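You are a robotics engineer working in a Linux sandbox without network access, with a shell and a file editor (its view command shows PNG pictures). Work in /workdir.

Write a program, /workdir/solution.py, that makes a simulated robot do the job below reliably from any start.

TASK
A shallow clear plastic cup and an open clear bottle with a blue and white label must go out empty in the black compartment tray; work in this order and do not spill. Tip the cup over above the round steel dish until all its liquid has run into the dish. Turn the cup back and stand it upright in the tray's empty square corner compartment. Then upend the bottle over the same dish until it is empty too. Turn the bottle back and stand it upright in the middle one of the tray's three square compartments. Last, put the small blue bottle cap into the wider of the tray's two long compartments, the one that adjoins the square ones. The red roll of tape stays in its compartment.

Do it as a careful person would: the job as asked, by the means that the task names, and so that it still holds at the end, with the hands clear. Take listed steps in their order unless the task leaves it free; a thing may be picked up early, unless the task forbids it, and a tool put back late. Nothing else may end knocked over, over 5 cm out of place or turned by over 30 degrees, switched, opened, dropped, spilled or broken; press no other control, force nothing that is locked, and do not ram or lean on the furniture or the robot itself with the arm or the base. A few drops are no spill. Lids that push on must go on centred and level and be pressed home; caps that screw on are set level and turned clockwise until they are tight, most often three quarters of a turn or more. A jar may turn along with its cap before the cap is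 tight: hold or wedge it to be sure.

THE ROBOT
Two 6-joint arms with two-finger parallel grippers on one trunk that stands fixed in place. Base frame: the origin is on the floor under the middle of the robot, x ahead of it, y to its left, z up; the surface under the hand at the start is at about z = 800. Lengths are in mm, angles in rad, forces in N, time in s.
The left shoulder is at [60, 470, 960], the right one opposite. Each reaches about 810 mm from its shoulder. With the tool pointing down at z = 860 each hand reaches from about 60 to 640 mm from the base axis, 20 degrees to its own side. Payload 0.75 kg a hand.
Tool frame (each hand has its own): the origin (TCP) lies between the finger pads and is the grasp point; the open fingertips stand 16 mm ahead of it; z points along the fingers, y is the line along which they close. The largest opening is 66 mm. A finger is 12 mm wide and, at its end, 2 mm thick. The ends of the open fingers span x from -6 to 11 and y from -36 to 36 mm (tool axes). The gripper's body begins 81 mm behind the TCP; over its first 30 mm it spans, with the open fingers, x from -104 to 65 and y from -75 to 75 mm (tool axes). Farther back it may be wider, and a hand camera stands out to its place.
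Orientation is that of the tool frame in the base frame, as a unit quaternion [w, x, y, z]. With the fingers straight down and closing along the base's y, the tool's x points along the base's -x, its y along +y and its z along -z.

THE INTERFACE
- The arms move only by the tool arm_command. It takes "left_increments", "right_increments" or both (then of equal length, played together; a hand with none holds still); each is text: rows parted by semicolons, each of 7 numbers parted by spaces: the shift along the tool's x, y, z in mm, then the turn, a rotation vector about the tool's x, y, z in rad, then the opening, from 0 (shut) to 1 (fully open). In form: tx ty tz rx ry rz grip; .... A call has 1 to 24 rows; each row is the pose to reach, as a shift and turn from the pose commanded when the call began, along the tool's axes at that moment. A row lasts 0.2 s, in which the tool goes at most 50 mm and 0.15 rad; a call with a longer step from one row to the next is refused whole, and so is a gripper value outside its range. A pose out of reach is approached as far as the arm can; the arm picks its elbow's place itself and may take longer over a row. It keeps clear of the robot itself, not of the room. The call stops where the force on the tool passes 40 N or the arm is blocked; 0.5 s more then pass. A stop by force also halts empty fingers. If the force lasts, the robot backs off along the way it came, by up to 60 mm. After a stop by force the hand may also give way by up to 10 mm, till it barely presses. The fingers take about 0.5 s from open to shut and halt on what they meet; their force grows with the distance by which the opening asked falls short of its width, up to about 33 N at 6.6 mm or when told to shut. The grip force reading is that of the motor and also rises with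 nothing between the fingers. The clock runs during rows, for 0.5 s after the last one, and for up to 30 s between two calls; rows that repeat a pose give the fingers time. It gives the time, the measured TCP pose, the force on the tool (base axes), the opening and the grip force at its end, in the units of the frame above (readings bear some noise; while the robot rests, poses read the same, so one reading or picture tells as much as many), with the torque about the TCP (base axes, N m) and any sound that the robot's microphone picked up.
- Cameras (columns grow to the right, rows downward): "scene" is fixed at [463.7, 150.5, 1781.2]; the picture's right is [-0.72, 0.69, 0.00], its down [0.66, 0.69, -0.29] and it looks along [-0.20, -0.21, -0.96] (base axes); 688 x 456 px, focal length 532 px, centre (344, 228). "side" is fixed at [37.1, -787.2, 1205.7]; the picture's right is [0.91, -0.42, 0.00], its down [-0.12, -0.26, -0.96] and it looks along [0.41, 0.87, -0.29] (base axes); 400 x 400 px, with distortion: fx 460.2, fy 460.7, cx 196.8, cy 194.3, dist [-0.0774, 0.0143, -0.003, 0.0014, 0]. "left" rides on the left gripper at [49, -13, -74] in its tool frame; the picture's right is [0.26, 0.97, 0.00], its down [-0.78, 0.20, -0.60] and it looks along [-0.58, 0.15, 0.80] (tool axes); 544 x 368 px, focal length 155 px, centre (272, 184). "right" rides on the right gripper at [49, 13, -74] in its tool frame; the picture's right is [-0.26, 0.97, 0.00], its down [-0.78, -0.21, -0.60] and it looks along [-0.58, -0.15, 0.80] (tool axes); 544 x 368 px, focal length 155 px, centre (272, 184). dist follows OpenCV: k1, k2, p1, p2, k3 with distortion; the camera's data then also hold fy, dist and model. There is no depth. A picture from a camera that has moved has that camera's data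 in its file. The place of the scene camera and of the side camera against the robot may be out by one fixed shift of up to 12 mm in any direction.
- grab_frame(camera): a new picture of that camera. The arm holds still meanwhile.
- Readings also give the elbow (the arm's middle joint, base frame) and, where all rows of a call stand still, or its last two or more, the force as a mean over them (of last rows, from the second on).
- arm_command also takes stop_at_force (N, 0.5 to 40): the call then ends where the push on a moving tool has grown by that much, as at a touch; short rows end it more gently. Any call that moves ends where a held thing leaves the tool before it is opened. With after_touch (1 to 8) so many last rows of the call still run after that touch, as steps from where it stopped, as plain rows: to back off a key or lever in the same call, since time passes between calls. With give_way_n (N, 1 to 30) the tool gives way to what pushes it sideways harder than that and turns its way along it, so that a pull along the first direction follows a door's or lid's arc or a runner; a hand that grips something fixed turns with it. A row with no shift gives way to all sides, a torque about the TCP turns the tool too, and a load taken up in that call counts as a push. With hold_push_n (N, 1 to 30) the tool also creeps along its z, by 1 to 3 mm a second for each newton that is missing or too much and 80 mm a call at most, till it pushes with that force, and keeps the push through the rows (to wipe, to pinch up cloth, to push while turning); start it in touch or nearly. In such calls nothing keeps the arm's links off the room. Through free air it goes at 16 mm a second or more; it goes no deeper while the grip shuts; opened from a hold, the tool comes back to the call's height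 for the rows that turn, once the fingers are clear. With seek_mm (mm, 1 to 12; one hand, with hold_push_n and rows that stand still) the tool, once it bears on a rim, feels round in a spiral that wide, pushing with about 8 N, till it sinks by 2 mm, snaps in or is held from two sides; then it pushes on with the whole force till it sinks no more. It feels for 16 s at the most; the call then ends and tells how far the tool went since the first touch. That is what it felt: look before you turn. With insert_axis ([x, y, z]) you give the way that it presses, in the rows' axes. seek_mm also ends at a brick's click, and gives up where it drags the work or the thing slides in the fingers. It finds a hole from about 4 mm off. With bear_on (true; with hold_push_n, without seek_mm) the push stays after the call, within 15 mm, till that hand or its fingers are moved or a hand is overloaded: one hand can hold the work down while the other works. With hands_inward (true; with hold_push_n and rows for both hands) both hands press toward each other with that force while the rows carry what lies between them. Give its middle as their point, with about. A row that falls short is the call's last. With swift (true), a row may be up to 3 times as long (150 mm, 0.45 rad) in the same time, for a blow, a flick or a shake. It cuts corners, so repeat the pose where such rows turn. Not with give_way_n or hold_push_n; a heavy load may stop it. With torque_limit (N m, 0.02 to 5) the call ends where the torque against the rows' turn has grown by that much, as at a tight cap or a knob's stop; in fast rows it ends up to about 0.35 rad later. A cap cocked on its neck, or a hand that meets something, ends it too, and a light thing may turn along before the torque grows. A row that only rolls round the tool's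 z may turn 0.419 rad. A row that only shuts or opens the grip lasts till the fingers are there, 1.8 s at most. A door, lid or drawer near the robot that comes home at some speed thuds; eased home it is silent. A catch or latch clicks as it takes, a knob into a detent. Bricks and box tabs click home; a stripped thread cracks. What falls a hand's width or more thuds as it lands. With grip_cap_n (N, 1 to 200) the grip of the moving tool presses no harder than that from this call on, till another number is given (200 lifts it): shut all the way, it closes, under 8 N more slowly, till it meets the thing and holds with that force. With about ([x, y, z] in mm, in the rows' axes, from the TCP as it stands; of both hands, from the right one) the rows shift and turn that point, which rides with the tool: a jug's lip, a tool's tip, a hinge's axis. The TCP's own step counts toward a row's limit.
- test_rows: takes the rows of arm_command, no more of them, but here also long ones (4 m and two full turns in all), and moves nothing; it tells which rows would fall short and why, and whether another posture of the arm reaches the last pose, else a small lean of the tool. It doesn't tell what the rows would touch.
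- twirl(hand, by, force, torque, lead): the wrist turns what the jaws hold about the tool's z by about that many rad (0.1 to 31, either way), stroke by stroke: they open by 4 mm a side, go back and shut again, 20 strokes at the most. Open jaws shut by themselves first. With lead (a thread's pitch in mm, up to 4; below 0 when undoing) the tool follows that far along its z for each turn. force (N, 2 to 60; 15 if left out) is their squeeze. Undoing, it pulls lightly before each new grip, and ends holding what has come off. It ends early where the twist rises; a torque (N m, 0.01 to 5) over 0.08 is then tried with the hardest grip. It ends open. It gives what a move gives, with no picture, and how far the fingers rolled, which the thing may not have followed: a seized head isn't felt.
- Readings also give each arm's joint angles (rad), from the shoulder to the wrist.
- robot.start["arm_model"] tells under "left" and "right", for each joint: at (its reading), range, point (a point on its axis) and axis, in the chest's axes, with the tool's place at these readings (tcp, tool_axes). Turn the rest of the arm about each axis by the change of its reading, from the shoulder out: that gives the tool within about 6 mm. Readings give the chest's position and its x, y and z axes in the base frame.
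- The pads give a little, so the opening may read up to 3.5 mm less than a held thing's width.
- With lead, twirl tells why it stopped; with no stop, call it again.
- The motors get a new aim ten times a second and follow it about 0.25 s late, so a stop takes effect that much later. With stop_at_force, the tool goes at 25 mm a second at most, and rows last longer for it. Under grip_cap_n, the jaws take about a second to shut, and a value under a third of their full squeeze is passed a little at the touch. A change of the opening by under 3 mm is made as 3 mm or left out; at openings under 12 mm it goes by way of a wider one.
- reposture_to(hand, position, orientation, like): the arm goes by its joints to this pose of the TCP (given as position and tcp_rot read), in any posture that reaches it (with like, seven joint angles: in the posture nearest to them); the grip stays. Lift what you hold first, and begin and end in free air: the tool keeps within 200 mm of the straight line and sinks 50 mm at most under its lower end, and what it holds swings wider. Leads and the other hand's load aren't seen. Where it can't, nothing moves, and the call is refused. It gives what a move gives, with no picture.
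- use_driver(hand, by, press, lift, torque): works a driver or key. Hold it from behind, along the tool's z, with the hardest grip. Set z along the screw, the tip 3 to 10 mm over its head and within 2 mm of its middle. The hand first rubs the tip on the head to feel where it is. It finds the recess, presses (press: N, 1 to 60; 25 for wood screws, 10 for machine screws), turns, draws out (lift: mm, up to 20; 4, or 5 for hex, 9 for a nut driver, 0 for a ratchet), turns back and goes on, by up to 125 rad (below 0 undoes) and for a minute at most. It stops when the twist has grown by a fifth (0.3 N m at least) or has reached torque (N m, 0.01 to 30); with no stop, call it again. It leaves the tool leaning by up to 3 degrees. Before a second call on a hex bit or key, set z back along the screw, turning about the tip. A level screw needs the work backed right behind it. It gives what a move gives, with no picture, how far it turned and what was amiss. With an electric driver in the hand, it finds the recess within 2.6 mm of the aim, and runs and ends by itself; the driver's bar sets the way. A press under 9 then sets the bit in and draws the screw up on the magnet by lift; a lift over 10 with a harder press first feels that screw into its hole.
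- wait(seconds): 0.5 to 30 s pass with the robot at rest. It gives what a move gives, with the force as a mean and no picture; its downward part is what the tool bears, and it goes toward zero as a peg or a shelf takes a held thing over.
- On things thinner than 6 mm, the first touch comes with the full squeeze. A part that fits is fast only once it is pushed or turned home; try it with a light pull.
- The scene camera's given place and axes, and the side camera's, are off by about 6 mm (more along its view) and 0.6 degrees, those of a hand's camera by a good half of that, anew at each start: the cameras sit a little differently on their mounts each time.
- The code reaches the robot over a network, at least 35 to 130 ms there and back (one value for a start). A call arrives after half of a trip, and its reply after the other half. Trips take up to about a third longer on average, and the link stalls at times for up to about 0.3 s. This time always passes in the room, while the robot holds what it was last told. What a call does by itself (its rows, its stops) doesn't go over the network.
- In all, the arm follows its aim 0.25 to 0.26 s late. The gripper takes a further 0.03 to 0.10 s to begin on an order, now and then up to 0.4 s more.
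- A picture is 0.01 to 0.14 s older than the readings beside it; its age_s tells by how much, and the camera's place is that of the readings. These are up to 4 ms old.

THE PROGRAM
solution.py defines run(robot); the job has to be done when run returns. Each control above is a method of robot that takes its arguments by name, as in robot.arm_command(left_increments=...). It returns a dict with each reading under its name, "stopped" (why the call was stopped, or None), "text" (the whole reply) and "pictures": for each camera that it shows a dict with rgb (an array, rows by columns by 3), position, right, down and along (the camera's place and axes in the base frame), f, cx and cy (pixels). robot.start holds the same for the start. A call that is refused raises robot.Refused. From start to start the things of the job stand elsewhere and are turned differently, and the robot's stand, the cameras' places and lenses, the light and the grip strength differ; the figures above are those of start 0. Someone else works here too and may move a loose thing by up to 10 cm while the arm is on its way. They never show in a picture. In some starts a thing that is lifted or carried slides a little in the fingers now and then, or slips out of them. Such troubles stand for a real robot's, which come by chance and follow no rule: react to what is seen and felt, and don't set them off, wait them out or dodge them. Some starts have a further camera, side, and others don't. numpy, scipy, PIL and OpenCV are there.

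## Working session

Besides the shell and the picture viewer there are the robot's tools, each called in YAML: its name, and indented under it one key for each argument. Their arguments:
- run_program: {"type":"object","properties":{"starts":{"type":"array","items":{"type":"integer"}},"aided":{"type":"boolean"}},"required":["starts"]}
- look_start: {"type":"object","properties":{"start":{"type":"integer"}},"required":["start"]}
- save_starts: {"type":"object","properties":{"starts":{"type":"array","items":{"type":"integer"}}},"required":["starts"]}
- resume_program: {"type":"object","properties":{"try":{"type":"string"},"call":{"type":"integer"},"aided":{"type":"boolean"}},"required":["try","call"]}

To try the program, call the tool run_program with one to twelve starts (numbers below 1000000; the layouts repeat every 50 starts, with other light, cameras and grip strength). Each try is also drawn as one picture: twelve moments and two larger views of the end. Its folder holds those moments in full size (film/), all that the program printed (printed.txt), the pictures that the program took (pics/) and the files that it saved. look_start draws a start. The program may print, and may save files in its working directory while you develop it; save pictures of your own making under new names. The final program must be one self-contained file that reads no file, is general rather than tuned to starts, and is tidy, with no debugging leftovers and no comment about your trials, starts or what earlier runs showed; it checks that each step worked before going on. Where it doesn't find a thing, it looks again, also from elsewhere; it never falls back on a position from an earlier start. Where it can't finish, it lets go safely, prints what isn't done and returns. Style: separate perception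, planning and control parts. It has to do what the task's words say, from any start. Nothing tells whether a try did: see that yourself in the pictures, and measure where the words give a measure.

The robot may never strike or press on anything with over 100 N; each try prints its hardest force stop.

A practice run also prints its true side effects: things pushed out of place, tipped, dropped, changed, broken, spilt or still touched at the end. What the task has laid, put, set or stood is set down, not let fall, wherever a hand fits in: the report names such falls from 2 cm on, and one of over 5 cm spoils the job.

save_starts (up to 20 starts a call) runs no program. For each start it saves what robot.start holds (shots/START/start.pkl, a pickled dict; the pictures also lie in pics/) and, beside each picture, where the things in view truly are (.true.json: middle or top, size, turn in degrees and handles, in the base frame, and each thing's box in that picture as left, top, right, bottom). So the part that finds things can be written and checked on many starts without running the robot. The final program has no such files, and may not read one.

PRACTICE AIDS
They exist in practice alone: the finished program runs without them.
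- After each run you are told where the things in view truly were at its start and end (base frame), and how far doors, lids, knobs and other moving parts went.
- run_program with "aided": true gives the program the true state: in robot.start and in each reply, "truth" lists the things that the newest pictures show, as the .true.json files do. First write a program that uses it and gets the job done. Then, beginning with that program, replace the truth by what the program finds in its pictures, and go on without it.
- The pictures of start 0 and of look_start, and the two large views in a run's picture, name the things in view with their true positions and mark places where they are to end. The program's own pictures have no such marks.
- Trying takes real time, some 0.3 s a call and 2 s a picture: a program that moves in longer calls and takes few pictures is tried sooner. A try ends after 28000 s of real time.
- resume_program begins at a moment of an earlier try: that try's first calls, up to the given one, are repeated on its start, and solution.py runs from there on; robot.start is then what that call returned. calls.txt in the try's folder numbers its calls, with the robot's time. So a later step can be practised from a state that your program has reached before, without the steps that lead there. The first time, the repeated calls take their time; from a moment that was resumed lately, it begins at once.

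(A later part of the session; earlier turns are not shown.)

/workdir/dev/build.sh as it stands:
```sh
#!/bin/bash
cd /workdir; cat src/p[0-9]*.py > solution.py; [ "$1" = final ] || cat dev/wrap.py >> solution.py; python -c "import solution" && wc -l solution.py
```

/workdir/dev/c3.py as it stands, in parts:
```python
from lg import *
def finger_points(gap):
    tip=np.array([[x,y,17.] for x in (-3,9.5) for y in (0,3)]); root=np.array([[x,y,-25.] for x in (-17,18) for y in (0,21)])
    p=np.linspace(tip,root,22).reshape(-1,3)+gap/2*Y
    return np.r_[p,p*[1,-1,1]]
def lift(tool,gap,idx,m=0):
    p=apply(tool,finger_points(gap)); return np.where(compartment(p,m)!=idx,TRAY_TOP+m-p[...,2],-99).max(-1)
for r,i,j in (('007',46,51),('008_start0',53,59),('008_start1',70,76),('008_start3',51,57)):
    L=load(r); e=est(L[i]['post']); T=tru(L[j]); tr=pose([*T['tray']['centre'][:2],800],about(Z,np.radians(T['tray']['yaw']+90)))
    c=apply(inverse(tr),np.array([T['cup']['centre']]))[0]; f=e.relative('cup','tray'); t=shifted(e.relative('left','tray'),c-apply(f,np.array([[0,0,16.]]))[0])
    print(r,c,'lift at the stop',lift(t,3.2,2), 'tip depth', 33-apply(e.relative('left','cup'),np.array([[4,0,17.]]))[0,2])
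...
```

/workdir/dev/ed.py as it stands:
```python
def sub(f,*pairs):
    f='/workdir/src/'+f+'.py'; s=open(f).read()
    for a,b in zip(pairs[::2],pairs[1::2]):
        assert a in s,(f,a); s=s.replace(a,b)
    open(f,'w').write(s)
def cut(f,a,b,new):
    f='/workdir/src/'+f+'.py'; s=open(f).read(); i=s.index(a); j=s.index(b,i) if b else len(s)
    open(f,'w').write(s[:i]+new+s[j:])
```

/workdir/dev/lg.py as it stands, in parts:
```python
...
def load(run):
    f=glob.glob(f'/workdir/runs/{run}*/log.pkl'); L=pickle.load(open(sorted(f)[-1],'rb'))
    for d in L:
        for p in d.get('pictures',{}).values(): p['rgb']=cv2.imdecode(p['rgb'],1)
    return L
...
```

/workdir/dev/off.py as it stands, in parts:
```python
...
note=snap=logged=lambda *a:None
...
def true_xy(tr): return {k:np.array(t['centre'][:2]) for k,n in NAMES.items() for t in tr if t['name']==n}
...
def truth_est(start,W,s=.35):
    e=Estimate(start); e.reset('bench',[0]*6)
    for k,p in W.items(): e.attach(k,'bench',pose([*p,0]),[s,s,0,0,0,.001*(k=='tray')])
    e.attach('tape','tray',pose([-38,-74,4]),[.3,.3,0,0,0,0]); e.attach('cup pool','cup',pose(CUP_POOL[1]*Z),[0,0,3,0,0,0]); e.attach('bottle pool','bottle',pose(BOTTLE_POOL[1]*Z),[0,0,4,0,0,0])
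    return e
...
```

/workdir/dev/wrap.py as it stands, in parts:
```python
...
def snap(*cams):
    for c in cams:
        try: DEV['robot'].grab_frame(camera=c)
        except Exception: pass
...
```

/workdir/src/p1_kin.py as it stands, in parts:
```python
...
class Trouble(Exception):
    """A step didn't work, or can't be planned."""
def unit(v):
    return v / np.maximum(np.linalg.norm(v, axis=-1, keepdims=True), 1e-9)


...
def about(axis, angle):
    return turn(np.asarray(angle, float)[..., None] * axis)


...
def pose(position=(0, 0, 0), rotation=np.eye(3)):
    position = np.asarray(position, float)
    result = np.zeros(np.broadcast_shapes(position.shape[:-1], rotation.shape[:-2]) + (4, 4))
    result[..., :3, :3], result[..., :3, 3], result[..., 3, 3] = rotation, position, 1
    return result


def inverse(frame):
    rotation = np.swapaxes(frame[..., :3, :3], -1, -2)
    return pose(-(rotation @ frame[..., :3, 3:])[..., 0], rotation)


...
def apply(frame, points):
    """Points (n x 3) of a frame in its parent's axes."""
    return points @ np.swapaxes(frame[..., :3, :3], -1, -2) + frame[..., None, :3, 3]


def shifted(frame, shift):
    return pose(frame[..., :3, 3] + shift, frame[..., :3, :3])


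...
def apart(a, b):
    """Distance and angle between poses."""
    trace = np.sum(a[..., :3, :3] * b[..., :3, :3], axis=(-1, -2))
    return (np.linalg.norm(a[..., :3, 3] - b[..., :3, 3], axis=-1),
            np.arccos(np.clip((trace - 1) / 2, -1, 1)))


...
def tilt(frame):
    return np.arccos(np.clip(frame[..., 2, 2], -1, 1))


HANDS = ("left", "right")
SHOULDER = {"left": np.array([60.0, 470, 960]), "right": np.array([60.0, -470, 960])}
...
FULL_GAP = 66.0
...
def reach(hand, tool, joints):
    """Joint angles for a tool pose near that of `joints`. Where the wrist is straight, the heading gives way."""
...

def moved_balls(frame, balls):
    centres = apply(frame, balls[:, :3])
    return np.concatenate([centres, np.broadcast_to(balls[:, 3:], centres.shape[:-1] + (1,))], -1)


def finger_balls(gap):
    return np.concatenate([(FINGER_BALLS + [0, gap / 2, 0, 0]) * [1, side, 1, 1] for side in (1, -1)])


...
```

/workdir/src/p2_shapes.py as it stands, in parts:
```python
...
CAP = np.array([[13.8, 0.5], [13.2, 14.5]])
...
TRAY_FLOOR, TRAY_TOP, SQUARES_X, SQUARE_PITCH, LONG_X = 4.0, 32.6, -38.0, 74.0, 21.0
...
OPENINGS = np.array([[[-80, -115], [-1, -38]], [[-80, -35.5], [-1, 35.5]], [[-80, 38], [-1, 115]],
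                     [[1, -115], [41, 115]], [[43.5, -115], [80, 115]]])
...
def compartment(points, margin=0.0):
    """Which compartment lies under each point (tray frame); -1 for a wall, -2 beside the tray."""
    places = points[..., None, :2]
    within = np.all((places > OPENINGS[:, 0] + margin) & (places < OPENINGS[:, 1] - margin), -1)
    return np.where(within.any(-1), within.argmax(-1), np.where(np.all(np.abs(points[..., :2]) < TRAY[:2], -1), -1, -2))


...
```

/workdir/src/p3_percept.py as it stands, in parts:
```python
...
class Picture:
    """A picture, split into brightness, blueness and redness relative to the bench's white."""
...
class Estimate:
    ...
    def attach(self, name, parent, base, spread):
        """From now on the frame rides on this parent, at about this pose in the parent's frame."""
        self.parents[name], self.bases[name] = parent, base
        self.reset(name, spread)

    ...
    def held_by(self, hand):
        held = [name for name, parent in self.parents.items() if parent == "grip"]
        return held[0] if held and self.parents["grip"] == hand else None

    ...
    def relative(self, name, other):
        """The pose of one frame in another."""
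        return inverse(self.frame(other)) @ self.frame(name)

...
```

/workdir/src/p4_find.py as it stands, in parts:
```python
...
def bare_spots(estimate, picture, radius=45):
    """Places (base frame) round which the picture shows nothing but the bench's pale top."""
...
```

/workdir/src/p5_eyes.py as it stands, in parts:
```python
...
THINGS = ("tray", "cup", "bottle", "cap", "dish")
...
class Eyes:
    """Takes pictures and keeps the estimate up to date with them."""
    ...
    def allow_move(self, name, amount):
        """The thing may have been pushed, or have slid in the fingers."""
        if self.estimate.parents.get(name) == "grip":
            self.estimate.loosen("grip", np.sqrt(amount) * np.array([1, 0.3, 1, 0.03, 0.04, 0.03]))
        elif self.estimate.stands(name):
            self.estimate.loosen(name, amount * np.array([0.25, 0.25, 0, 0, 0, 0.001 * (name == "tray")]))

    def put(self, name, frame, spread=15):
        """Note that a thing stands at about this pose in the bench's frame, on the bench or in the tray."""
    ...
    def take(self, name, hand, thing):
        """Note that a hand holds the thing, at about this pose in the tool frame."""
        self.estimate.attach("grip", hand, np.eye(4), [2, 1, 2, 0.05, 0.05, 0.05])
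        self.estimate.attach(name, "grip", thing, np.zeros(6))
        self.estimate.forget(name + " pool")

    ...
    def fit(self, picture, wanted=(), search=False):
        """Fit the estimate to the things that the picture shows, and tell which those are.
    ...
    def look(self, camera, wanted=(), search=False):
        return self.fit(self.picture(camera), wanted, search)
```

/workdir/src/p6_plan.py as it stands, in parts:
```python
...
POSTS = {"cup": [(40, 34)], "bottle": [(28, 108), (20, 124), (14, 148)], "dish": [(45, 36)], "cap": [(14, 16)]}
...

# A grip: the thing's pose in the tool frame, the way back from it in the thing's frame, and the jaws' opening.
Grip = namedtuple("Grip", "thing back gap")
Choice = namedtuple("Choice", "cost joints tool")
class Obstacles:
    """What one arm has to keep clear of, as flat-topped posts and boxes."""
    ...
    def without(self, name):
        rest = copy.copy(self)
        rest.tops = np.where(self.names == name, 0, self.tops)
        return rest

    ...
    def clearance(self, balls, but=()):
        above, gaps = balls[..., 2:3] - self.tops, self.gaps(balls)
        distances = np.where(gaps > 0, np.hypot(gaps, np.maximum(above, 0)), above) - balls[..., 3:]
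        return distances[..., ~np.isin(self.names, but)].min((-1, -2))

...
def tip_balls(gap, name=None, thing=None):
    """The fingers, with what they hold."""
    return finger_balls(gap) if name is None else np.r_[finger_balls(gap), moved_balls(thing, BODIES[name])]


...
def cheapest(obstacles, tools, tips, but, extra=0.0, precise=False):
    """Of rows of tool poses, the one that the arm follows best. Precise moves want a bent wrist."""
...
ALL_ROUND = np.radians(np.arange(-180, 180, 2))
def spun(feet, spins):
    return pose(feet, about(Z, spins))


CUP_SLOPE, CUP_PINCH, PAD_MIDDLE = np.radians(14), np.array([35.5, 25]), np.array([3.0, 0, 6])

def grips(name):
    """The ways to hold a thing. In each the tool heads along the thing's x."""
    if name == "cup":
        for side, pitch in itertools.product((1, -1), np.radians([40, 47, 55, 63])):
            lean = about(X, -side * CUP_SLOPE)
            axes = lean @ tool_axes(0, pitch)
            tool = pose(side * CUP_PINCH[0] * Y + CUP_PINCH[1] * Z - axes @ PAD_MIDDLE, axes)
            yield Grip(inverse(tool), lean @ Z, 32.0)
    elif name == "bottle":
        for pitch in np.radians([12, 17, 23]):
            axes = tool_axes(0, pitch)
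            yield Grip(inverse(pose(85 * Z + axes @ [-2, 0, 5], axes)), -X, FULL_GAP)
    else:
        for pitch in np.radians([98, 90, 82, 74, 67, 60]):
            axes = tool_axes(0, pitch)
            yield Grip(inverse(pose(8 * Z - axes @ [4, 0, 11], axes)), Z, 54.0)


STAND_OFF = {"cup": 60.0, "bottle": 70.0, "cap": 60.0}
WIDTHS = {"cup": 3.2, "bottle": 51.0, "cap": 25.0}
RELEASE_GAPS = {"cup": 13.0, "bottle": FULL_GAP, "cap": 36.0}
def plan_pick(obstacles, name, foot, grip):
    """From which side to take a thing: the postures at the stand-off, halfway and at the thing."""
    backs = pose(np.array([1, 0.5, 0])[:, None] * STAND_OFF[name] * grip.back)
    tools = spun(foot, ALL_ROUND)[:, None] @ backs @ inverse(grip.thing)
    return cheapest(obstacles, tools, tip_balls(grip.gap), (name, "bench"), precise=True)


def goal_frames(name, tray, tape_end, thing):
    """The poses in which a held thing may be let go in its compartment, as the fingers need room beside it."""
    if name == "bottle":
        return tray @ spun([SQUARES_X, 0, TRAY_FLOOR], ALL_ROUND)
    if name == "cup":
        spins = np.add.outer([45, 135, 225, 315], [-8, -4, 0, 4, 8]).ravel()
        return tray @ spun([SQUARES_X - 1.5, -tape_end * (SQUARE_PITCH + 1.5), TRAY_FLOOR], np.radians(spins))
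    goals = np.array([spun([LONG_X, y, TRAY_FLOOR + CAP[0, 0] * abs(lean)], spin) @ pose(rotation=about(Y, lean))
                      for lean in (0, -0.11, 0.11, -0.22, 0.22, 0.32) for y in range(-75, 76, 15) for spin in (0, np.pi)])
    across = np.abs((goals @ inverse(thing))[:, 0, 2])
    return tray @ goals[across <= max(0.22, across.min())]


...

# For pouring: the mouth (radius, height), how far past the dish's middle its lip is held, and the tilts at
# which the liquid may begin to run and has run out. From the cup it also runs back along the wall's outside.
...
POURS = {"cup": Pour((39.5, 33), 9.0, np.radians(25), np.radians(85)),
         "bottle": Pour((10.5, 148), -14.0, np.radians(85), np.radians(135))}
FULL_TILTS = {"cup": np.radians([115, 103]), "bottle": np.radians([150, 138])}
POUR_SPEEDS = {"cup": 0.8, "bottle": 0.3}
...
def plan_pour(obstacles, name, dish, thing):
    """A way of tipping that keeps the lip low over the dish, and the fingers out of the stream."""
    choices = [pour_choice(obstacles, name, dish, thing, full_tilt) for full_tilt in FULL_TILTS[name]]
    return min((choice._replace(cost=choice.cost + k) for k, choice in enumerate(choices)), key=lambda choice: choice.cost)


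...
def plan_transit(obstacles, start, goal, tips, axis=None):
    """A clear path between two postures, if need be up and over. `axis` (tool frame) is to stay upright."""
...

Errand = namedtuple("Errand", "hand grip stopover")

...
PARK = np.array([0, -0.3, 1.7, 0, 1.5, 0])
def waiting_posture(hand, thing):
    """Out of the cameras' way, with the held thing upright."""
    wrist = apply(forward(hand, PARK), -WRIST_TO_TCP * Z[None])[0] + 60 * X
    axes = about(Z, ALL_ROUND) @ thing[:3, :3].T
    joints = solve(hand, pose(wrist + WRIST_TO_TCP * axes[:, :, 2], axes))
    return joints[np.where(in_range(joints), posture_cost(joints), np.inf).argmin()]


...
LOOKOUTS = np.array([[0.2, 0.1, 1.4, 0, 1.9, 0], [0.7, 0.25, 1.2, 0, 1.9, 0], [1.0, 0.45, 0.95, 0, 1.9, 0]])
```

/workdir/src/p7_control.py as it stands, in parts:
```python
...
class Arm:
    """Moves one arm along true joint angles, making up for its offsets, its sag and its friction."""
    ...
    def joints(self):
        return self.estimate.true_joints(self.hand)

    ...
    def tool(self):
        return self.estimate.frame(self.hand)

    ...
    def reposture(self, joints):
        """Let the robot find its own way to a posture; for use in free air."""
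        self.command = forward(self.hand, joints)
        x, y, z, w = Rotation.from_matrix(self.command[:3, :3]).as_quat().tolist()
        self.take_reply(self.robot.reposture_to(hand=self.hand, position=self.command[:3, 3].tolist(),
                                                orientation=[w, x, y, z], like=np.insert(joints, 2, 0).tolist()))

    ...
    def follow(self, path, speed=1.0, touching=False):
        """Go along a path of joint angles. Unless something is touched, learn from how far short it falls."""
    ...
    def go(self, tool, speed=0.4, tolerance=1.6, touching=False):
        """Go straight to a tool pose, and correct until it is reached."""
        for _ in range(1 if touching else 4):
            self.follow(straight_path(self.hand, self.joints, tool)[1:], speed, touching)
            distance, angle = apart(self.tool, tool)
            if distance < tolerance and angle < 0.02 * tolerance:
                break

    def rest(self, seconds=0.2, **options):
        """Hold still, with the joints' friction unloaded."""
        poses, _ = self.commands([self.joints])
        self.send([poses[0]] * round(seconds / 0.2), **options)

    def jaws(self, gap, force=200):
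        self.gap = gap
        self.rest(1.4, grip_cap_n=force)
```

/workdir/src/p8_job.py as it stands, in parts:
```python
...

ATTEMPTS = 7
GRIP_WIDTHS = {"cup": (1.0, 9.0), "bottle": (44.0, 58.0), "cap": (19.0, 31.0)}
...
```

```bash
cd /workdir/dev; cat > e7.py <<'EOF'
from ed import *
sub('p1_kin','''def moved_balls(''','''def finger_points(gap):
    """Points along the edges of the fingers' ends."""
    tip = np.array([[x, y, 17.0] for x in (-3, 9.5) for y in (0, 3)])
    root = np.array([[x, y, -25.0] for x in (-17, 18) for y in (0, 29)])
    points = np.linspace(tip, root, 22).reshape(-1, 3) + gap / 2 * Y
    return np.r_[points, points * [1, -1, 1]]


def moved_balls(''')
sub('p6_plan','''# A grip: the thing's pose in the tool frame, the way back from it in the thing's frame, and the jaws' opening.
Grip = namedtuple("Grip", "thing back gap")''','''# A grip: the thing's pose in the tool frame, the stations of the approach in the thing's frame, and the jaws' opening.
Grip = namedtuple("Grip", "thing approach gap")''',
'np.array([35.5, 25])','np.array([36.5, 29])',
'yield Grip(inverse(tool), lean @ Z, 32.0)','yield Grip(inverse(tool), np.array([[-45, 0, 55], [0, 0, 32], [0, 0, 0]]) @ lean.T, 32.0)',
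'axes)), -X, FULL_GAP)','axes)), np.outer([-75, -42, 0], X), FULL_GAP)',
'axes)), Z, 54.0)','axes)), np.array([[-20, 0, 60], [0, 0, 30], [0, 0, 0]]), 54.0)',
'STAND_OFF = {"cup": 60.0, "bottle": 70.0, "cap": 60.0}\n','',
'''the postures at the stand-off, halfway and at the thing."""
    backs = pose(np.array([1, 0.5, 0])[:, None] * STAND_OFF[name] * grip.back)
    tools = spun(foot, ALL_ROUND)[:, None] @ backs @ inverse(grip.thing)''','''the postures at the stations of the approach."""
    tools = spun(foot, ALL_ROUND)[:, None] @ pose(grip.approach) @ inverse(grip.thing)''')
cut('p6_plan','def goal_frames','# For pouring','''def goal_compartment(name, tape_end):
    return {"cup": 1 - tape_end, "bottle": 1, "cap": 3}[name]


def tray_goals(name, tray, tape_end, thing):
    """The poses in which a held thing may be let go in its compartment, and their costs.

    Each is as low as the opening fingers can get between the walls.
    """
    index = goal_compartment(name, tape_end)
    foot = np.r_[OPENINGS[index].mean(0), TRAY_FLOOR]
    if name == "cap":
        goals = np.array([spun(foot + [0, y, CAP[0, 0] * abs(lean)], spin) @ pose(rotation=about(Y, lean))
                          for lean in (0, -0.11, 0.11, -0.22, 0.22, 0.32) for y in range(-72, 73, 12) for spin in (0, np.pi)])
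    else:
        goals = spun(foot + [2, 0, 0], ALL_ROUND) if name == "bottle" else spun(foot + [0.7, 0.7 * tape_end, 0], ALL_ROUND)
    fingers = apply(goals @ inverse(thing), finger_points(RELEASE_GAPS[name]))
    lifts = np.where(compartment(fingers, 1.0) == index, 0, TRAY_TOP + 1 - fingers[..., 2]).max(1).clip(0)
    low = lifts < max(MOST_DROP, lifts.min() + 2)
    return (tray @ shifted(goals, lifts[:, None] * Z))[low], (2 * tilt(goals) + (lifts / 12) ** 2)[low]


def bench_goals(spots):
    goals = spun(spots[:, None], ALL_ROUND[::4]).reshape(-1, 4, 4)
    return goals, np.zeros(len(goals))


def in_compartment(name, place, tape_end):
    """Whether a thing at this pose in the tray's frame stands upright where it belongs."""
    inside = compartment(place[:3, 3], 0.6 * POSTS[name][0][0]) == goal_compartment(name, tape_end)
    return bool(inside and place[2, 3] < TRAY_FLOOR + 8 and tilt(place) < 0.2)


HOVER, MOST_DROP = 46.0, 16.0


def plan_place(obstacles, name, goals, costs, thing):
    """How to set a held thing down: the postures above the goal, halfway and at the goal."""
    if not len(goals):
        return Choice(np.inf, None, None)
    tools = pose(np.array([1, 0.5, 0])[:, None] * HOVER * Z) @ goals[:, None] @ inverse(thing)
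    return cheapest(obstacles, tools, finger_balls(RELEASE_GAPS[name]), ("tray", "bench"), costs, precise=True)


''')
cut('p6_plan','Errand =','PARK =','''Option = namedtuple("Option", "cost obstacles grip")


def placing_options(estimate, name, goals):
    """The hands and grips with which a thing can be set down at one of goals(thing)."""
    options = []
    for hand, grip in itertools.product(HANDS, grips(name)):
        obstacles = Obstacles(estimate, hand).without(name)
        options.append(Option(plan_place(obstacles, name, *goals(grip.thing), grip.thing).cost, obstacles, grip))
    return [option for option in options if np.isfinite(option.cost)]


def with_pick(options, name, foot):
    options = [option._replace(cost=option.cost + plan_pick(option.obstacles, name, foot, option.grip).cost)
               for option in options]
    return [option for option in options if np.isfinite(option.cost)]


def with_pour(options, name, dish):
    options = [option._replace(cost=option.cost + plan_pour(option.obstacles, name, dish, option.grip.thing).cost)
               for option in options]
    return [option for option in options if np.isfinite(option.cost)]


def tray_options(estimate, name, tape_end):
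    return placing_options(estimate, name, lambda thing: tray_goals(name, estimate.frame("tray"), tape_end, thing))


def roomy_spots(estimate, name, spots):
    """Of these spots on the bench, those with room for the thing and the fingers round it."""
    balls = np.c_[spots + 20 * Z, np.zeros(len(spots))][:, None]
    return spots[Obstacles(estimate, HANDS[0]).without(name).clearance(balls, ("bench",)) > POSTS[name][0][0] + 30]


def stopovers(estimate, name, tape_end, spots):
    """Spots near the middle between the arms from which some hand can easily take the thing to the tray."""
    spots, options = roomy_spots(estimate, name, spots), tray_options(estimate, name, tape_end)
    farther = np.max([np.linalg.norm(spots - SHOULDER[hand], axis=1) for hand in HANDS], 0)
    spots = spots[np.argsort(farther)][:48:2]
    costs = np.array([min((option.cost for option in with_pick(options, name, spot)), default=np.inf) for spot in spots])
    return spots[costs < costs.min(initial=np.inf) + 1.5]


def choose_grip(estimate, name, tape_end, full, spots):
    """The hand and grip that best suit a thing. If neither hand can do it all, those that get it to a stopover."""
    foot = estimate.frame(name)[:3, 3]

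    def pouring(options):
        return with_pour(options, name, estimate.frame("dish")[:3, 3]) if full else options

    options = pouring(with_pick(tray_options(estimate, name, tape_end), name, foot))
    if not options:
        goals = bench_goals(stopovers(estimate, name, tape_end, spots))
        options = with_pick(placing_options(estimate, name, lambda thing: goals), name, foot)
        options = pouring(options) or options
    if not options:
        raise Trouble("neither hand can bring the %s to the tray" % name)
    best = min(options, key=lambda option: option.cost)
    return best.obstacles.hand, best.grip


''')
cut('p8_job','ATTEMPTS =',None,'''ATTEMPTS = 8
GRIP_WIDTHS = {"cup": (1.0, 9.0), "bottle": (44.0, 58.0), "cap": (19.0, 31.0)}


class Job:
    def __init__(self, robot):
        self.robot, self.eyes = robot, Eyes(robot)
        self.estimate = self.eyes.estimate
        self.arms = {hand: Arm(robot, self.estimate, hand) for hand in HANDS}
        self.arm, self.grip = None, None
        self.way_out = None                 # while the fingers are among things, the way to draw them out
        self.spots = np.zeros((0, 3))       # bare places on the bench

    def obstacles(self, arm):
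        return Obstacles(self.estimate, arm.hand)

    def held(self, name):
        """The pose of the held thing in the tool frame."""
        return self.estimate.relative(name, self.arm.hand)

    def travel(self, arm, joints):
        name = self.estimate.held_by(arm.hand)
        thing = self.held(name) if name else None
        path = plan_transit(self.obstacles(arm), arm.joints, joints,
                            tip_balls(max(arm.gap, arm.width), name, thing), thing[:3, 2] if name else None)
        arm.follow(path[1:], 0.7 if name in self.eyes.full else 1.0)

    def confirm(self, *names, twice=False):
        """Make sure that these things are where they are thought to be: with the hand's camera, else from above."""
        missing = set(names) - self.eyes.look(self.arm.hand, names)
        if missing or twice:
            missing -= self.eyes.look("scene", missing)
        if missing:
            raise Trouble("the %s isn't where it was" % " and the ".join(missing))

    def survey(self, needed):
        """Find all things from above, and the needed ones from elsewhere if that fails."""
        picture = self.eyes.picture("scene")
        missing = set(needed) - self.eyes.fit(picture, THINGS, search=True)
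        self.spots = bare_spots(self.estimate, picture)
        for arm in self.arms.values():
            if missing and not self.estimate.held_by(arm.hand):
                for posture in LOOKOUTS:
                    if missing:
                        self.travel(arm, posture)
                        missing -= self.eyes.look(arm.hand, missing, search=True)
                self.travel(arm, PARK)
        if missing:
            raise Trouble("the %s isn't to be seen" % " and the ".join(missing))

    def holds(self, name):
        low, high = GRIP_WIDTHS[name]
        return self.arm.gap == 0 and low < self.arm.width < high

    def check_hold(self, name):
        if not self.holds(name):
            raise Trouble("the %s isn't in the fingers" % name)

    def pick(self, name):
        estimate = self.estimate
        hand, self.grip = choose_grip(estimate, name, self.eyes.tape_end, name in self.eyes.full, self.spots)
        note("errand", name, hand, np.degrees(np.arcsin(-self.grip.thing[2, 2])))
        arm, grip = self.arms[hand], self.grip
        self.arm = arm
        self.eyes.look(hand)
        plan = plan_pick(self.obstacles(arm), name, estimate.frame(name)[:3, 3], grip)
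        axes = (plan.tool[-1] @ grip.thing)[:3, :3]

        def aim(station):
            return pose(estimate.frame(name)[:3, 3] + axes @ station, axes) @ inverse(grip.thing)

        self.travel(arm, plan.joints[0])
        self.confirm(name)
        arm.jaws(grip.gap)
        for station in grip.approach[name != "bottle":]:
            arm.go(aim(station))
            self.way_out = axes @ unit(grip.approach[1])
            self.confirm(name)
        arm.go(aim(grip.approach[-1]))
        arm.jaws(0)
        note("gripped", name, arm.width)
        self.check_hold(name)
        self.eyes.take(name, hand, grip.thing)
        self.eyes.look(hand, [name])
        self.way_out = Z
        arm.go(shifted(arm.tool, 30 * Z), tolerance=5)
        self.check_hold(name)
        self.confirm(name)

    def pour(self, name):
        """Empty the held thing into the dish. False if that can't be done as it is held."""
        estimate, arm = self.estimate, self.arm
        for _ in range(3):
            thing, dish = self.held(name), estimate.frame("dish")[:3, 3]
            plan = plan_pour(self.obstacles(arm), name, dish, thing)
            if np.isinf(plan.cost):
                return False
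            self.travel(arm, plan.joints[0])
            self.confirm(name, "dish", twice=True)
            slide, twist = apart(thing, self.held(name))
            if slide < 4 and twist < 0.08 and np.linalg.norm(dish - estimate.frame("dish")[:3, 3]) < 4:
                break
        tilts = tilt(plan.tool @ thing)
        first = max(np.argmax(tilts > POURS[name].runs_from), 1)
        speeds = np.where((tilts > POURS[name].runs_from) & (tilts < POURS[name].runs_to), POUR_SPEEDS[name], 0.8)
        note("pour", name, plan.cost, np.degrees(tilts[-1]))
        arm.follow(plan.joints[:first], 0.8)
        arm.follow(plan.joints[first:], speeds[first:])
        arm.rest(3)
        self.eyes.look(arm.hand, [name])
        note("tilt", np.degrees(tilt(estimate.frame(name))))
        emptied = tilt(estimate.frame(name)) > FULL_TILTS[name].min() - 0.15
        arm.follow(plan.joints[::-1], 0.8)
        self.check_hold(name)
        if not emptied:
            raise Trouble("the %s wasn't tipped far enough" % name)
        self.eyes.full.discard(name)
        self.confirm(name)
        return True

    def place(self, name, base, goals):
        """Set the held thing down on the tray or the bench, at one of goals(thing). False if none can be reached."""
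        estimate, arm = self.estimate, self.arm
        for _ in range(2):
            thing = self.held(name)
            plan = plan_place(self.obstacles(arm), name, *goals(thing), thing)
            if np.isinf(plan.cost):
                return False
            goal = inverse(estimate.frame(base)) @ plan.tool[-1] @ thing
            self.travel(arm, plan.joints[0])
            self.confirm(*{name, base} - {"bench"}, twice=True)
            if np.all(np.less(apart(thing, self.held(name)), (4, 0.12))):
                break

        def aim(up):
            return shifted(estimate.frame(base) @ goal, up * Z) @ inverse(self.held(name))

        note("goal", name, goal[:3, 3])
        for height in (42, 22):
            arm.go(aim(max(height - goal[2, 3], 7)))
            self.confirm(*{name, base} - {"bench"}, twice=height > 30)
        arm.go(aim(0), touching=name == "bottle" or goal[2, 3] < 7)
        snap(arm.hand, "side")
        self.release(name)
        return True

    def release(self, name):
        frame = self.estimate.frame(name)
        self.arm.jaws(RELEASE_GAPS[name])
        self.way_out = frame[:3, :3] @ unit(self.grip.approach[1])
        self.eyes.put(name, pose(frame[:3, 3] * [1, 1, 0]), 3)
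        self.eyes.allow_move("tray", 8)
        snap(self.arm.hand, "side")
        self.withdraw()

    def withdraw(self):
        """Back the empty hand out the way it came, and park it."""
        arm = self.arm
        if self.way_out is not None:
            arm.go(shifted(arm.tool, 65 * self.way_out), tolerance=8)
            self.way_out = None
            self.eyes.look(arm.hand)
        self.travel(arm, PARK)
        arm.jaws(FULL_GAP)

    def recover(self, name):
        """After a trouble, get the working arm out of the way, with whatever it still holds."""
        estimate, arm = self.estimate, self.arm
        arm.rest()
        self.eyes.look("scene", THINGS, search=True)
        if estimate.held_by(arm.hand) and self.holds(name):
            arm.go(shifted(arm.tool, 40 * Z), tolerance=8)
            self.travel(arm, waiting_posture(arm.hand, self.held(name)))
            return
        if estimate.held_by(arm.hand):
            self.eyes.put(name, pose(estimate.frame(name)[:3, 3] * [1, 1, 0]))
        if arm.gap == 0:
            arm.jaws(self.grip.gap)
        self.withdraw()

    def in_place(self, name):
        return in_compartment(name, self.estimate.relative(name, "tray"), self.eyes.tape_end)

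    def attempt(self, name):
        """Carry on with a thing from wherever it is now. True once it is seen in its place."""
        estimate, eyes = self.estimate, self.eyes
        full, held = name in eyes.full, estimate.parents.get(name) == "grip"
        self.survey(["tray"] + ["dish"] * full + [name] * (not held))
        if not held:
            if self.in_place(name) and not full:
                return True
            self.pick(name)
        if not ((not full or self.pour(name))
                and self.place(name, "tray", lambda thing: tray_goals(name, estimate.frame("tray"), eyes.tape_end, thing))):
            goals = bench_goals(stopovers(estimate, name, eyes.tape_end, self.spots))
            if not self.place(name, "bench", lambda thing: goals):
                raise Trouble("the %s can't be set down as it is held" % name)
        return False

    def put_away(self, name):
        for _ in range(ATTEMPTS):
            try:
                if self.attempt(name):
                    return True
            except Trouble as trouble:
                print("%s: %s" % (name, trouble))
                note("TROUBLE", trouble)
                if self.arm:
                    self.recover(name)
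        return False

    def run(self):
        for hand in HANDS[::-1]:
            self.arms[hand].reposture(PARK)
        for name in ("cup", "bottle", "cap"):
            if not self.put_away(name):
                print("Not done:", name)
                return
        print("Done.")


def run(robot):
    Job(robot).run()
''')
EOF
python e7.py; ./build.sh; cat > pl1.py <<'EOF'
from off import *
import json
def world(s):
    st=pickle.load(open(f'../shots/{s}/start.pkl','rb')); W={}
    for f in glob.glob(f'../shots/{s}/pics/*.true.json'): W.update(true_xy(json.load(open(f))['things']))
    e=truth_est(st,W); spots=bare_spots(e,Picture('scene',st['pictures']['scene'])); e.joints={h:PARK for h in HANDS}; return e,W,spots
def hpr(T):
    R=T[:3,:3]; return np.degrees([np.arctan2(R[1,2],R[0,2]),np.arcsin(-R[2,2]),np.arctan2(R[2,1],-R[2,0])]).round().astype(int)
if __name__=='__main__':
  for s in range(int(sys.argv[1]),int(sys.argv[2]),2):
    e,W,spots=world(s); line=f'{s:2d} {W["tray"].astype(int)}'; t=time.time()
    for name in ('cup','bottle','cap'):
        try:
            hand,g=choose_grip(e,name,-1,name in POURS,spots); ob=Obstacles(e,hand); pick=plan_pick(ob,name,e.frame(name)[:3,3],g)
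            plan_transit(ob,PARK,pick.joints[0],tip_balls(g.gap)); ob=ob.without(name); tips=tip_balls(WIDTHS[name],name,g.thing); ax=g.thing[:3,2]
            place=plan_place(ob,name,*tray_goals(name,e.frame('tray'),-1,g.thing),g.thing)
            if np.isinf(place.cost):
                st=stopovers(e,name,-1,spots); place=plan_place(ob,name,*bench_goals(st),g.thing); line+=f'|via{len(st)}'
            goal=place.tool[-1]@g.thing
            line+=f'|{hand[0]} p{hpr(pick.tool[-1])[1]} {pick.cost:.1f} {place.cost:.1f} up{goal[2,3]-804:.0f}'
            q=reach(hand,shifted(pick.tool[-1],30*Z),pick.joints[-1])
            if name in POURS:
                pour=plan_pour(ob,name,e.frame('dish')[:3,3],g.thing); line+=f' {pour.cost:.1f}'
                plan_transit(ob,q,pour.joints[0],tips,ax); q=pour.joints[0]
            plan_transit(ob,q,place.joints[0],tips,ax)
            e.attach(name,'bench',inverse(e.frame('bench'))@goal,[1]*6)
        except Trouble as x: line+='|'+str(x)
    print(line,'%.0fs'%(time.time()-t),flush=True)
EOF
export OMP_NUM_THREADS=1 OPENBLAS_NUM_THREADS=1; python pl1.py 0 16 > /tmp/a.txt & python pl1.py 1 16 > /tmp/b.txt; wait; cat /tmp/a.txt /tmp/b.txt
```

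```text
1633 solution.py
 0 [ 385 -230]|l p39 0.0 1.4 up13 1.6|r p17 0.4 0.3 up0 2.9|r p67 0.6 0.6 up4 17s
 2 [ 335 -230]|r p53 0.1 0.7 up8 0.9|l p23 0.0 2.0 up0 2.9|r p67 1.5 0.6 up4 23s
 4 [ 335 -130]|l p60 0.2 0.8 up10 0.8|l p23 0.0 1.1 up0 2.9|via21|l p82 0.0 0.0 up-4 23s
 6 [ 335 -130]|l p39 0.3 1.9 up10 1.3|r p23 0.7 0.1 up0 3.1|via3|l p90 0.0 0.0 up-4 25s
 8 [ 385 -180]|l p53 0.2 0.7 up8 0.7|l p23 0.0 1.3 up0 2.9|via14|l p60 0.0 0.0 up-4 24s
10 [ 335 -230]|l p53 0.2 0.7 up8 0.9|r p23 0.0 0.5 up0 3.0|r p67 0.0 0.6 up4 17s
12 [ 335 -130]|l p60 0.2 0.8 up10 0.8|l p23 0.3 1.1 up0 2.9|via15|l p82 0.0 0.0 up-4 26s
14 [ 335 -180]|l p53 0.2 0.7 up8 0.7|r p23 0.3 0.2 up0 3.0|r p60 0.0 0.6 up4 27s
 1 [ 335 -230]|l p53 0.2 0.7 up8 0.7|r p17 0.4 1.2 up0 2.9|r p67 0.0 0.6 up4 20s
 3 [ 385 -130]|l p53 0.2 0.6 up8 0.8|l p23 0.0 0.7 up0 2.9|via16|l p82 0.0 0.0 up-4 24s
 5 [ 335 -230]|l p60 0.2 0.9 up10 2.0|r p23 0.9 0.5 up0 3.0|r p67 0.1 0.6 up4 19s
 7 [ 385 -180]|l p60 0.1 0.8 up10 0.6|r p23 0.8 0.0 up0 3.0|via18|l p60 0.0 0.0 up-4 27s
 9 [ 335 -230]|l p60 0.1 0.9 up10 2.4|r p23 0.2 0.5 up0 3.0|r p67 0.1 0.6 up4 18s
11 [ 385 -180]|l p53 0.2 0.5 up8 0.9|l p23 0.0 1.3 up0 2.9|via14|l p67 0.0 0.0 up-4 26s
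13 [ 335 -230]|l p53 0.2 0.6 up8 2.3|r p23 0.4 0.5 up0 3.2|r p67 0.0 0.6 up4 17s
15 [ 335 -180]|l p53 0.2 0.5 up8 0.9|r p23 0.7 0.2 up0 3.0|r p60 0.0 0.6 up4 26s
```

run_program:
  starts: [2,3,5,6]
  aided: true

```text
start 2: the program ran to its end; ended at 510 s after 267 calls; force stops 0; side effects: none; picture: runs/009_start2/film.png
truly, at the start (base frame, mm): clear scrap cup middle [307.0, 145.0, 816.0], turned -168.0 degrees; steel dish middle [363.0, 32.0, 818.0], turned -90.0 degrees; tray top [297.0, -156.0, 804.0], turned -90.0 degrees; alcohol bottle middle [437.0, 159.0, 874.0], turned -178.0 degrees; tray top [297.0, -230.0, 804.0], turned -90.0 degrees; lid middle [440.0, 10.0, 808.0], turned -90.0 degrees; tray top [356.0, -230.0, 804.0], turned -90.0 degrees; parts tray middle [335.0, -230.0, 817.0], turned -90.0 degrees; insulating tape middle [297.0, -304.0, 813.0], turned -90.0 degrees; flight battery middle [535.0, 50.0, 814.0], turned -90.0 degrees; red lead of the blue battery middle [546.0, -25.0, 804.0]; blue battery plug middle [535.0, -79.0, 804.0], turned 0.0 degrees; black lead of the blue battery middle [556.0, -25.0, 803.0]; pitch stick middle [573.0, 267.0, 851.0], turned to 0.0 degrees (shut -26.0, open 26.0); right tricopter motor middle [610.0, -279.0, 822.0], turned to -0.0 degrees (shut 0.0, open 360.0); beeper switch middle [529.0, 360.0, 840.0], slid to 0.0 (shut 0.0, open 10.0)
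truly, at the end (base frame, mm): clear scrap cup middle [295.0, -154.0, 825.0], turned 38.0 degrees; steel dish middle [363.0, 32.0, 818.0], turned -90.0 degrees; tray top [297.0, -156.0, 804.0], turned -90.0 degrees; alcohol bottle middle [299.0, -232.0, 878.0], turned -82.0 degrees; tray top [297.0, -230.0, 804.0], turned -90.0 degrees; lid middle [440.0, 10.0, 808.0], turned -90.0 degrees; tray top [356.0, -230.0, 804.0], turned -90.0 degrees; stubby screwdriver middle [410.0, 570.0, 816.0], turned -110.0 degrees; tail tricopter motor middle [577.0, -533.0, 866.0], turned to -0.0 degrees (shut 0.0, open 360.0); circuit board middle [515.0, 480.0, 804.0], turned -90.0 degrees; throttle stick middle [564.0, 353.0, 849.0], turned to -26.0 degrees (shut -26.0, open 26.0); marker pen middle [280.0, 610.0, 809.0], turned -80.0 degrees; insulating tape middle [297.0, -304.0, 813.0], turned -90.0 degrees; pitch stick middle [573.0, 267.0, 851.0], turned to 0.0 degrees (shut -26.0, open 26.0); radio transmitter middle [569.0, 310.0, 818.0], turned -90.0 degrees; flight battery middle [440.0, -710.0, 814.0], turned -90.0 degrees
truly, parts that move: pitch stick turns from -26 (shut) to 26 (open) degrees: 0 at the start, 0 to 0 on the way, 0 at the end; right tricopter motor turns from 0 (shut) to 360 (open) degrees: -0 at the start, -0 to -0 on the way, -0 at the end; beeper switch slides from 0 (shut) to 10 (open) mm: 0 at the start, 0 to 0 on the way, 0 at the end; throttle stick turns from -26 (shut) to 26 (open) degrees: -26 at the start, -26 to -26 on the way, -26 at the end; tail tricopter motor turns from 0 (shut) to 360 (open) degrees: -0 at the start, -0 to -0 on the way, -0 at the end; arming switch slides from 0 (shut) to 10 (open) mm: 0 at the start, 0 to 0 on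 the way, 0 at the end; flight camera turns from 0 (shut) to 50 (open) degrees: 17 at the start, 17 to 17 on the way, 17 at the end; front left motor turns from 0 (shut) to 360 (open) degrees: -0 at the start, -0 to -0 on the way, -0 at the end
cap: the cap isn't where it was
cap: the cap isn't where it was
cap: the cap isn't where it was
cap: the cap isn't where it was
cap: the cap isn't where it was
cap: the cap isn't where it was
cap: the cap isn't where it was
cap: the cap isn't where it was
Not done: cap

start 3: the program ran to its end; ended at 380 s after 203 calls; force stops 0; side effects: none; picture: runs/009_start3/film.png
truly, at the start (base frame, mm): clear scrap cup middle [356.0, 360.0, 816.0], turned 4.0 degrees; steel dish middle [329.0, 136.0, 818.0], turned 159.0 degrees; tray top [347.0, -56.0, 804.0], turned -90.0 degrees; alcohol bottle middle [516.0, 207.0, 874.0], turned 139.0 degrees; tray top [347.0, -130.0, 804.0], turned -90.0 degrees; lid middle [490.0, 110.0, 808.0], turned -90.0 degrees; tray top [406.0, -130.0, 804.0], turned -90.0 degrees; parts tray middle [385.0, -130.0, 817.0], turned -90.0 degrees; insulating tape middle [347.0, -204.0, 813.0], turned -90.0 degrees; flight battery middle [585.0, 150.0, 814.0], turned -90.0 degrees; blue battery plug middle [585.0, 21.0, 804.0], turned 0.0 degrees; red lead of the blue battery middle [596.0, 75.0, 804.0]; black lead of the blue battery middle [606.0, 75.0, 803.0]
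truly, at the end (base frame, mm): clear scrap cup middle [345.0, -55.0, 826.0], turned -138.0 degrees; steel dish middle [329.0, 136.0, 818.0], turned 159.0 degrees; tray top [347.0, -56.0, 804.0], turned -90.0 degrees; alcohol bottle middle [349.0, -129.0, 878.0], turned 105.0 degrees; tray top [347.0, -130.0, 804.0], turned -90.0 degrees; lid middle [405.0, -190.0, 812.0], turned -11.0 degrees; tray top [406.0, -130.0, 804.0], turned -90.0 degrees; clockwise spare propeller middle [390.0, -610.0, 803.0], turned -78.0 degrees; anticlockwise spare propeller middle [330.0, -610.0, 803.0], turned -96.0 degrees; flight battery middle [490.0, -610.0, 814.0], turned -90.0 degrees; tail tricopter motor middle [627.0, -433.0, 866.0], turned to -0.0 degrees (shut 0.0, open 360.0); pitch stick middle [623.0, 367.0, 851.0], turned to 0.0 degrees (shut -26.0, open 26.0); stubby screwdriver middle [460.0, 670.0, 816.0], turned -110.0 degrees; circuit board middle [565.0, 580.0, 804.0], turned -90.0 degrees; radio transmitter middle [619.0, 410.0, 818.0], turned -90.0 degrees; marker pen middle [330.0, 710.0, 809.0], turned -80.0 degrees
truly, parts that move: tail tricopter motor turns from 0 (shut) to 360 (open) degrees: -0 at the start, -0 to -0 on the way, -0 at the end; pitch stick turns from -26 (shut) to 26 (open) degrees: 0 at the start, 0 to 0 on the way, 0 at the end; right tricopter motor turns from 0 (shut) to 360 (open) degrees: -0 at the start, -0 to -0 on the way, -0 at the end; arming switch slides from 0 (shut) to 10 (open) mm: 0 at the start, 0 to 0 on the way, 0 at the end; radio power switch slides from 0 (shut) to 10 (open) mm: 0 at the start, 0 to 0 on the way, 0 at the end; throttle stick turns from -26 (shut) to 26 (open) degrees: -26 at the start, -26 to -26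 on the way, -26 at the end; front left motor turns from 0 (shut) to 360 (open) degrees: -0 at the start, -0 to -0 on the way, -0 at the end; front right motor turns from 0 (shut) to 360 (open) degrees: -0 at the start, -0 to -0 on the way, -0 at the end
cap: the cap can't be set down as it is held
Done.

start 5: the program ran to its end; ended at 290 s after 145 calls; force stops 0; side effects: none; picture: runs/009_start5/film.png
truly, at the start (base frame, mm): clear scrap cup middle [345.0, 298.0, 816.0], turned -19.0 degrees; steel dish middle [355.0, -50.0, 818.0], turned -90.0 degrees; tray top [297.0, -156.0, 804.0], turned -90.0 degrees; alcohol bottle middle [258.0, 16.0, 874.0], turned 148.0 degrees; tray top [297.0, -230.0, 804.0], turned -90.0 degrees; lid middle [440.0, 10.0, 808.0], turned -90.0 degrees; tray top [356.0, -230.0, 804.0], turned -90.0 degrees; parts tray middle [335.0, -230.0, 817.0], turned -90.0 degrees; insulating tape middle [297.0, -304.0, 813.0], turned -90.0 degrees; blue battery plug middle [535.0, -78.0, 804.0], turned 0.0 degrees; flight battery middle [535.0, 50.0, 814.0], turned -90.0 degrees; red lead of the blue battery middle [546.0, -25.0, 804.0]; black lead of the blue battery middle [556.0, -25.0, 803.0]; thin bamboo skewer middle [649.0, -154.0, 809.0], turned 131.0 degrees; tricopter frame middle [699.0, -404.0, 835.0], turned -180.0 degrees; white cable tie middle [690.0, -227.0, 802.0], turned 130.0 degrees
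truly, at the end (base frame, mm): clear scrap cup middle [298.0, -152.0, 825.0], turned 148.0 degrees; steel dish middle [355.0, -50.0, 818.0], turned -90.0 degrees; tray top [299.0, -154.0, 804.0], turned -90.0 degrees; alcohol bottle middle [306.0, -228.0, 878.0], turned -132.0 degrees; tray top [299.0, -228.0, 804.0], turned -90.0 degrees; lid middle [356.0, -287.0, 812.0], turned 42.0 degrees; tray top [358.0, -228.0, 804.0], turned -90.0 degrees; stubby screwdriver middle [410.0, 570.0, 816.0], turned -110.0 degrees; tail tricopter motor middle [577.0, -533.0, 866.0], turned to -0.0 degrees (shut 0.0, open 360.0); beeper switch middle [529.0, 360.0, 840.0], slid to 0.0 (shut 0.0, open 10.0); circuit board middle [515.0, 480.0, 804.0], turned -90.0 degrees; marker pen middle [280.0, 610.0, 809.0], turned -80.0 degrees; throttle stick middle [564.0, 353.0, 849.0], turned to -26.0 degrees (shut -26.0, open 26.0); insulating tape middle [299.0, -302.0, 813.0], turned -90.0 degrees; arming switch middle [529.0, 270.0, 840.0], slid to 0.0 (shut 0.0, open 10.0); radio power switch middle [577.0, 315.0, 840.0], slid to 0.0 (shut 0.0, open 10.0)
truly, parts that move: radio power switch slides from 0 (shut) to 10 (open) mm: 0 at the start, 0 to 0 on the way, 0 at the end; beeper switch slides from 0 (shut) to 10 (open) mm: 0 at the start, 0 to 0 on the way, 0 at the end; throttle stick turns from -26 (shut) to 26 (open) degrees: -26 at the start, -26 to -26 on the way, -26 at the end; arming switch slides from 0 (shut) to 10 (open) mm: 0 at the start, 0 to 0 on the way, 0 at the end; pitch stick turns from -26 (shut) to 26 (open) degrees: 0 at the start, 0 to 0 on the way, 0 at the end; flight camera turns from 0 (shut) to 50 (open) degrees: 17 at the start, 17 to 17 on the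 way, 17 at the end; front left motor turns from 0 (shut) to 360 (open) degrees: -0 at the start, -0 to -0 on the way, -0 at the end; right tricopter motor turns from 0 (shut) to 360 (open) degrees: -0 at the start, -0 to -0 on the way, -0 at the end
Done.

start 6: the program ran to its end; ended at 423 s after 208 calls; force stops 0; side effects: none; picture: runs/009_start6/film.png
truly, at the start (base frame, mm): clear scrap cup middle [389.0, 390.0, 816.0], turned 131.0 degrees; steel dish middle [355.0, 50.0, 818.0], turned -90.0 degrees; tray top [297.0, -56.0, 804.0], turned -90.0 degrees; alcohol bottle middle [366.0, 149.0, 874.0], turned 28.0 degrees; tray top [297.0, -130.0, 804.0], turned -90.0 degrees; lid middle [440.0, 110.0, 808.0], turned -90.0 degrees; tray top [356.0, -130.0, 804.0], turned -90.0 degrees; parts tray middle [335.0, -130.0, 817.0], turned -90.0 degrees; insulating tape middle [297.0, -204.0, 813.0], turned -90.0 degrees; arming switch middle [529.0, 370.0, 840.0], slid to 0.0 (shut 0.0, open 10.0); flight battery middle [535.0, 150.0, 814.0], turned -90.0 degrees; blue battery plug middle [535.0, 22.0, 804.0], turned 0.0 degrees; red lead of the blue battery middle [546.0, 75.0, 804.0]; black lead of the blue battery middle [556.0, 75.0, 803.0]; beeper switch middle [529.0, 460.0, 840.0], slid to 0.0 (shut 0.0, open 10.0); radio transmitter middle [569.0, 410.0, 818.0], turned -90.0 degrees
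truly, at the end (base frame, mm): clear scrap cup middle [296.0, -55.0, 822.0], turned -154.0 degrees; steel dish middle [355.0, 50.0, 818.0], turned -90.0 degrees; tray top [297.0, -56.0, 804.0], turned -90.0 degrees; alcohol bottle middle [299.0, -133.0, 878.0], turned 17.0 degrees; tray top [297.0, -130.0, 804.0], turned -90.0 degrees; lid middle [355.0, -189.0, 812.0], turned -9.0 degrees; tray top [356.0, -130.0, 804.0], turned -90.0 degrees; beeper switch middle [529.0, 460.0, 840.0], slid to 0.0 (shut 0.0, open 10.0); tail tricopter motor middle [577.0, -433.0, 866.0], turned to -0.0 degrees (shut 0.0, open 360.0); arming switch middle [529.0, 370.0, 840.0], slid to 0.0 (shut 0.0, open 10.0); flight battery middle [440.0, -610.0, 814.0], turned -90.0 degrees; clockwise spare propeller middle [340.0, -610.0, 803.0], turned -78.0 degrees; pitch stick middle [573.0, 367.0, 851.0], turned to 0.0 degrees (shut -26.0, open 26.0); anticlockwise spare propeller middle [280.0, -610.0, 803.0], turned -96.0 degrees; radio transmitter middle [569.0, 410.0, 818.0], turned -90.0 degrees; circuit board middle [515.0, 580.0, 804.0], turned -90.0 degrees
truly, parts that move: arming switch slides from 0 (shut) to 10 (open) mm: 0 at the start, 0 to 0 on the way, 0 at the end; beeper switch slides from 0 (shut) to 10 (open) mm: 0 at the start, 0 to 0 on the way, 0 at the end; tail tricopter motor turns from 0 (shut) to 360 (open) degrees: -0 at the start, -0 to -0 on the way, -0 at the end; pitch stick turns from -26 (shut) to 26 (open) degrees: 0 at the start, 0 to 0 on the way, 0 at the end; flight camera turns from 0 (shut) to 50 (open) degrees: 17 at the start, 17 to 17 on the way, 17 at the end; front left motor turns from 0 (shut) to 360 (open) degrees: -0 at the start, -0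 to -0 on the way, -0 at the end; right tricopter motor turns from 0 (shut) to 360 (open) degrees: -0 at the start, -0 to -0 on the way, -0 at the end
cup: the dish isn't where it was
cap: the cap can't be set down as it is held
Done.
```

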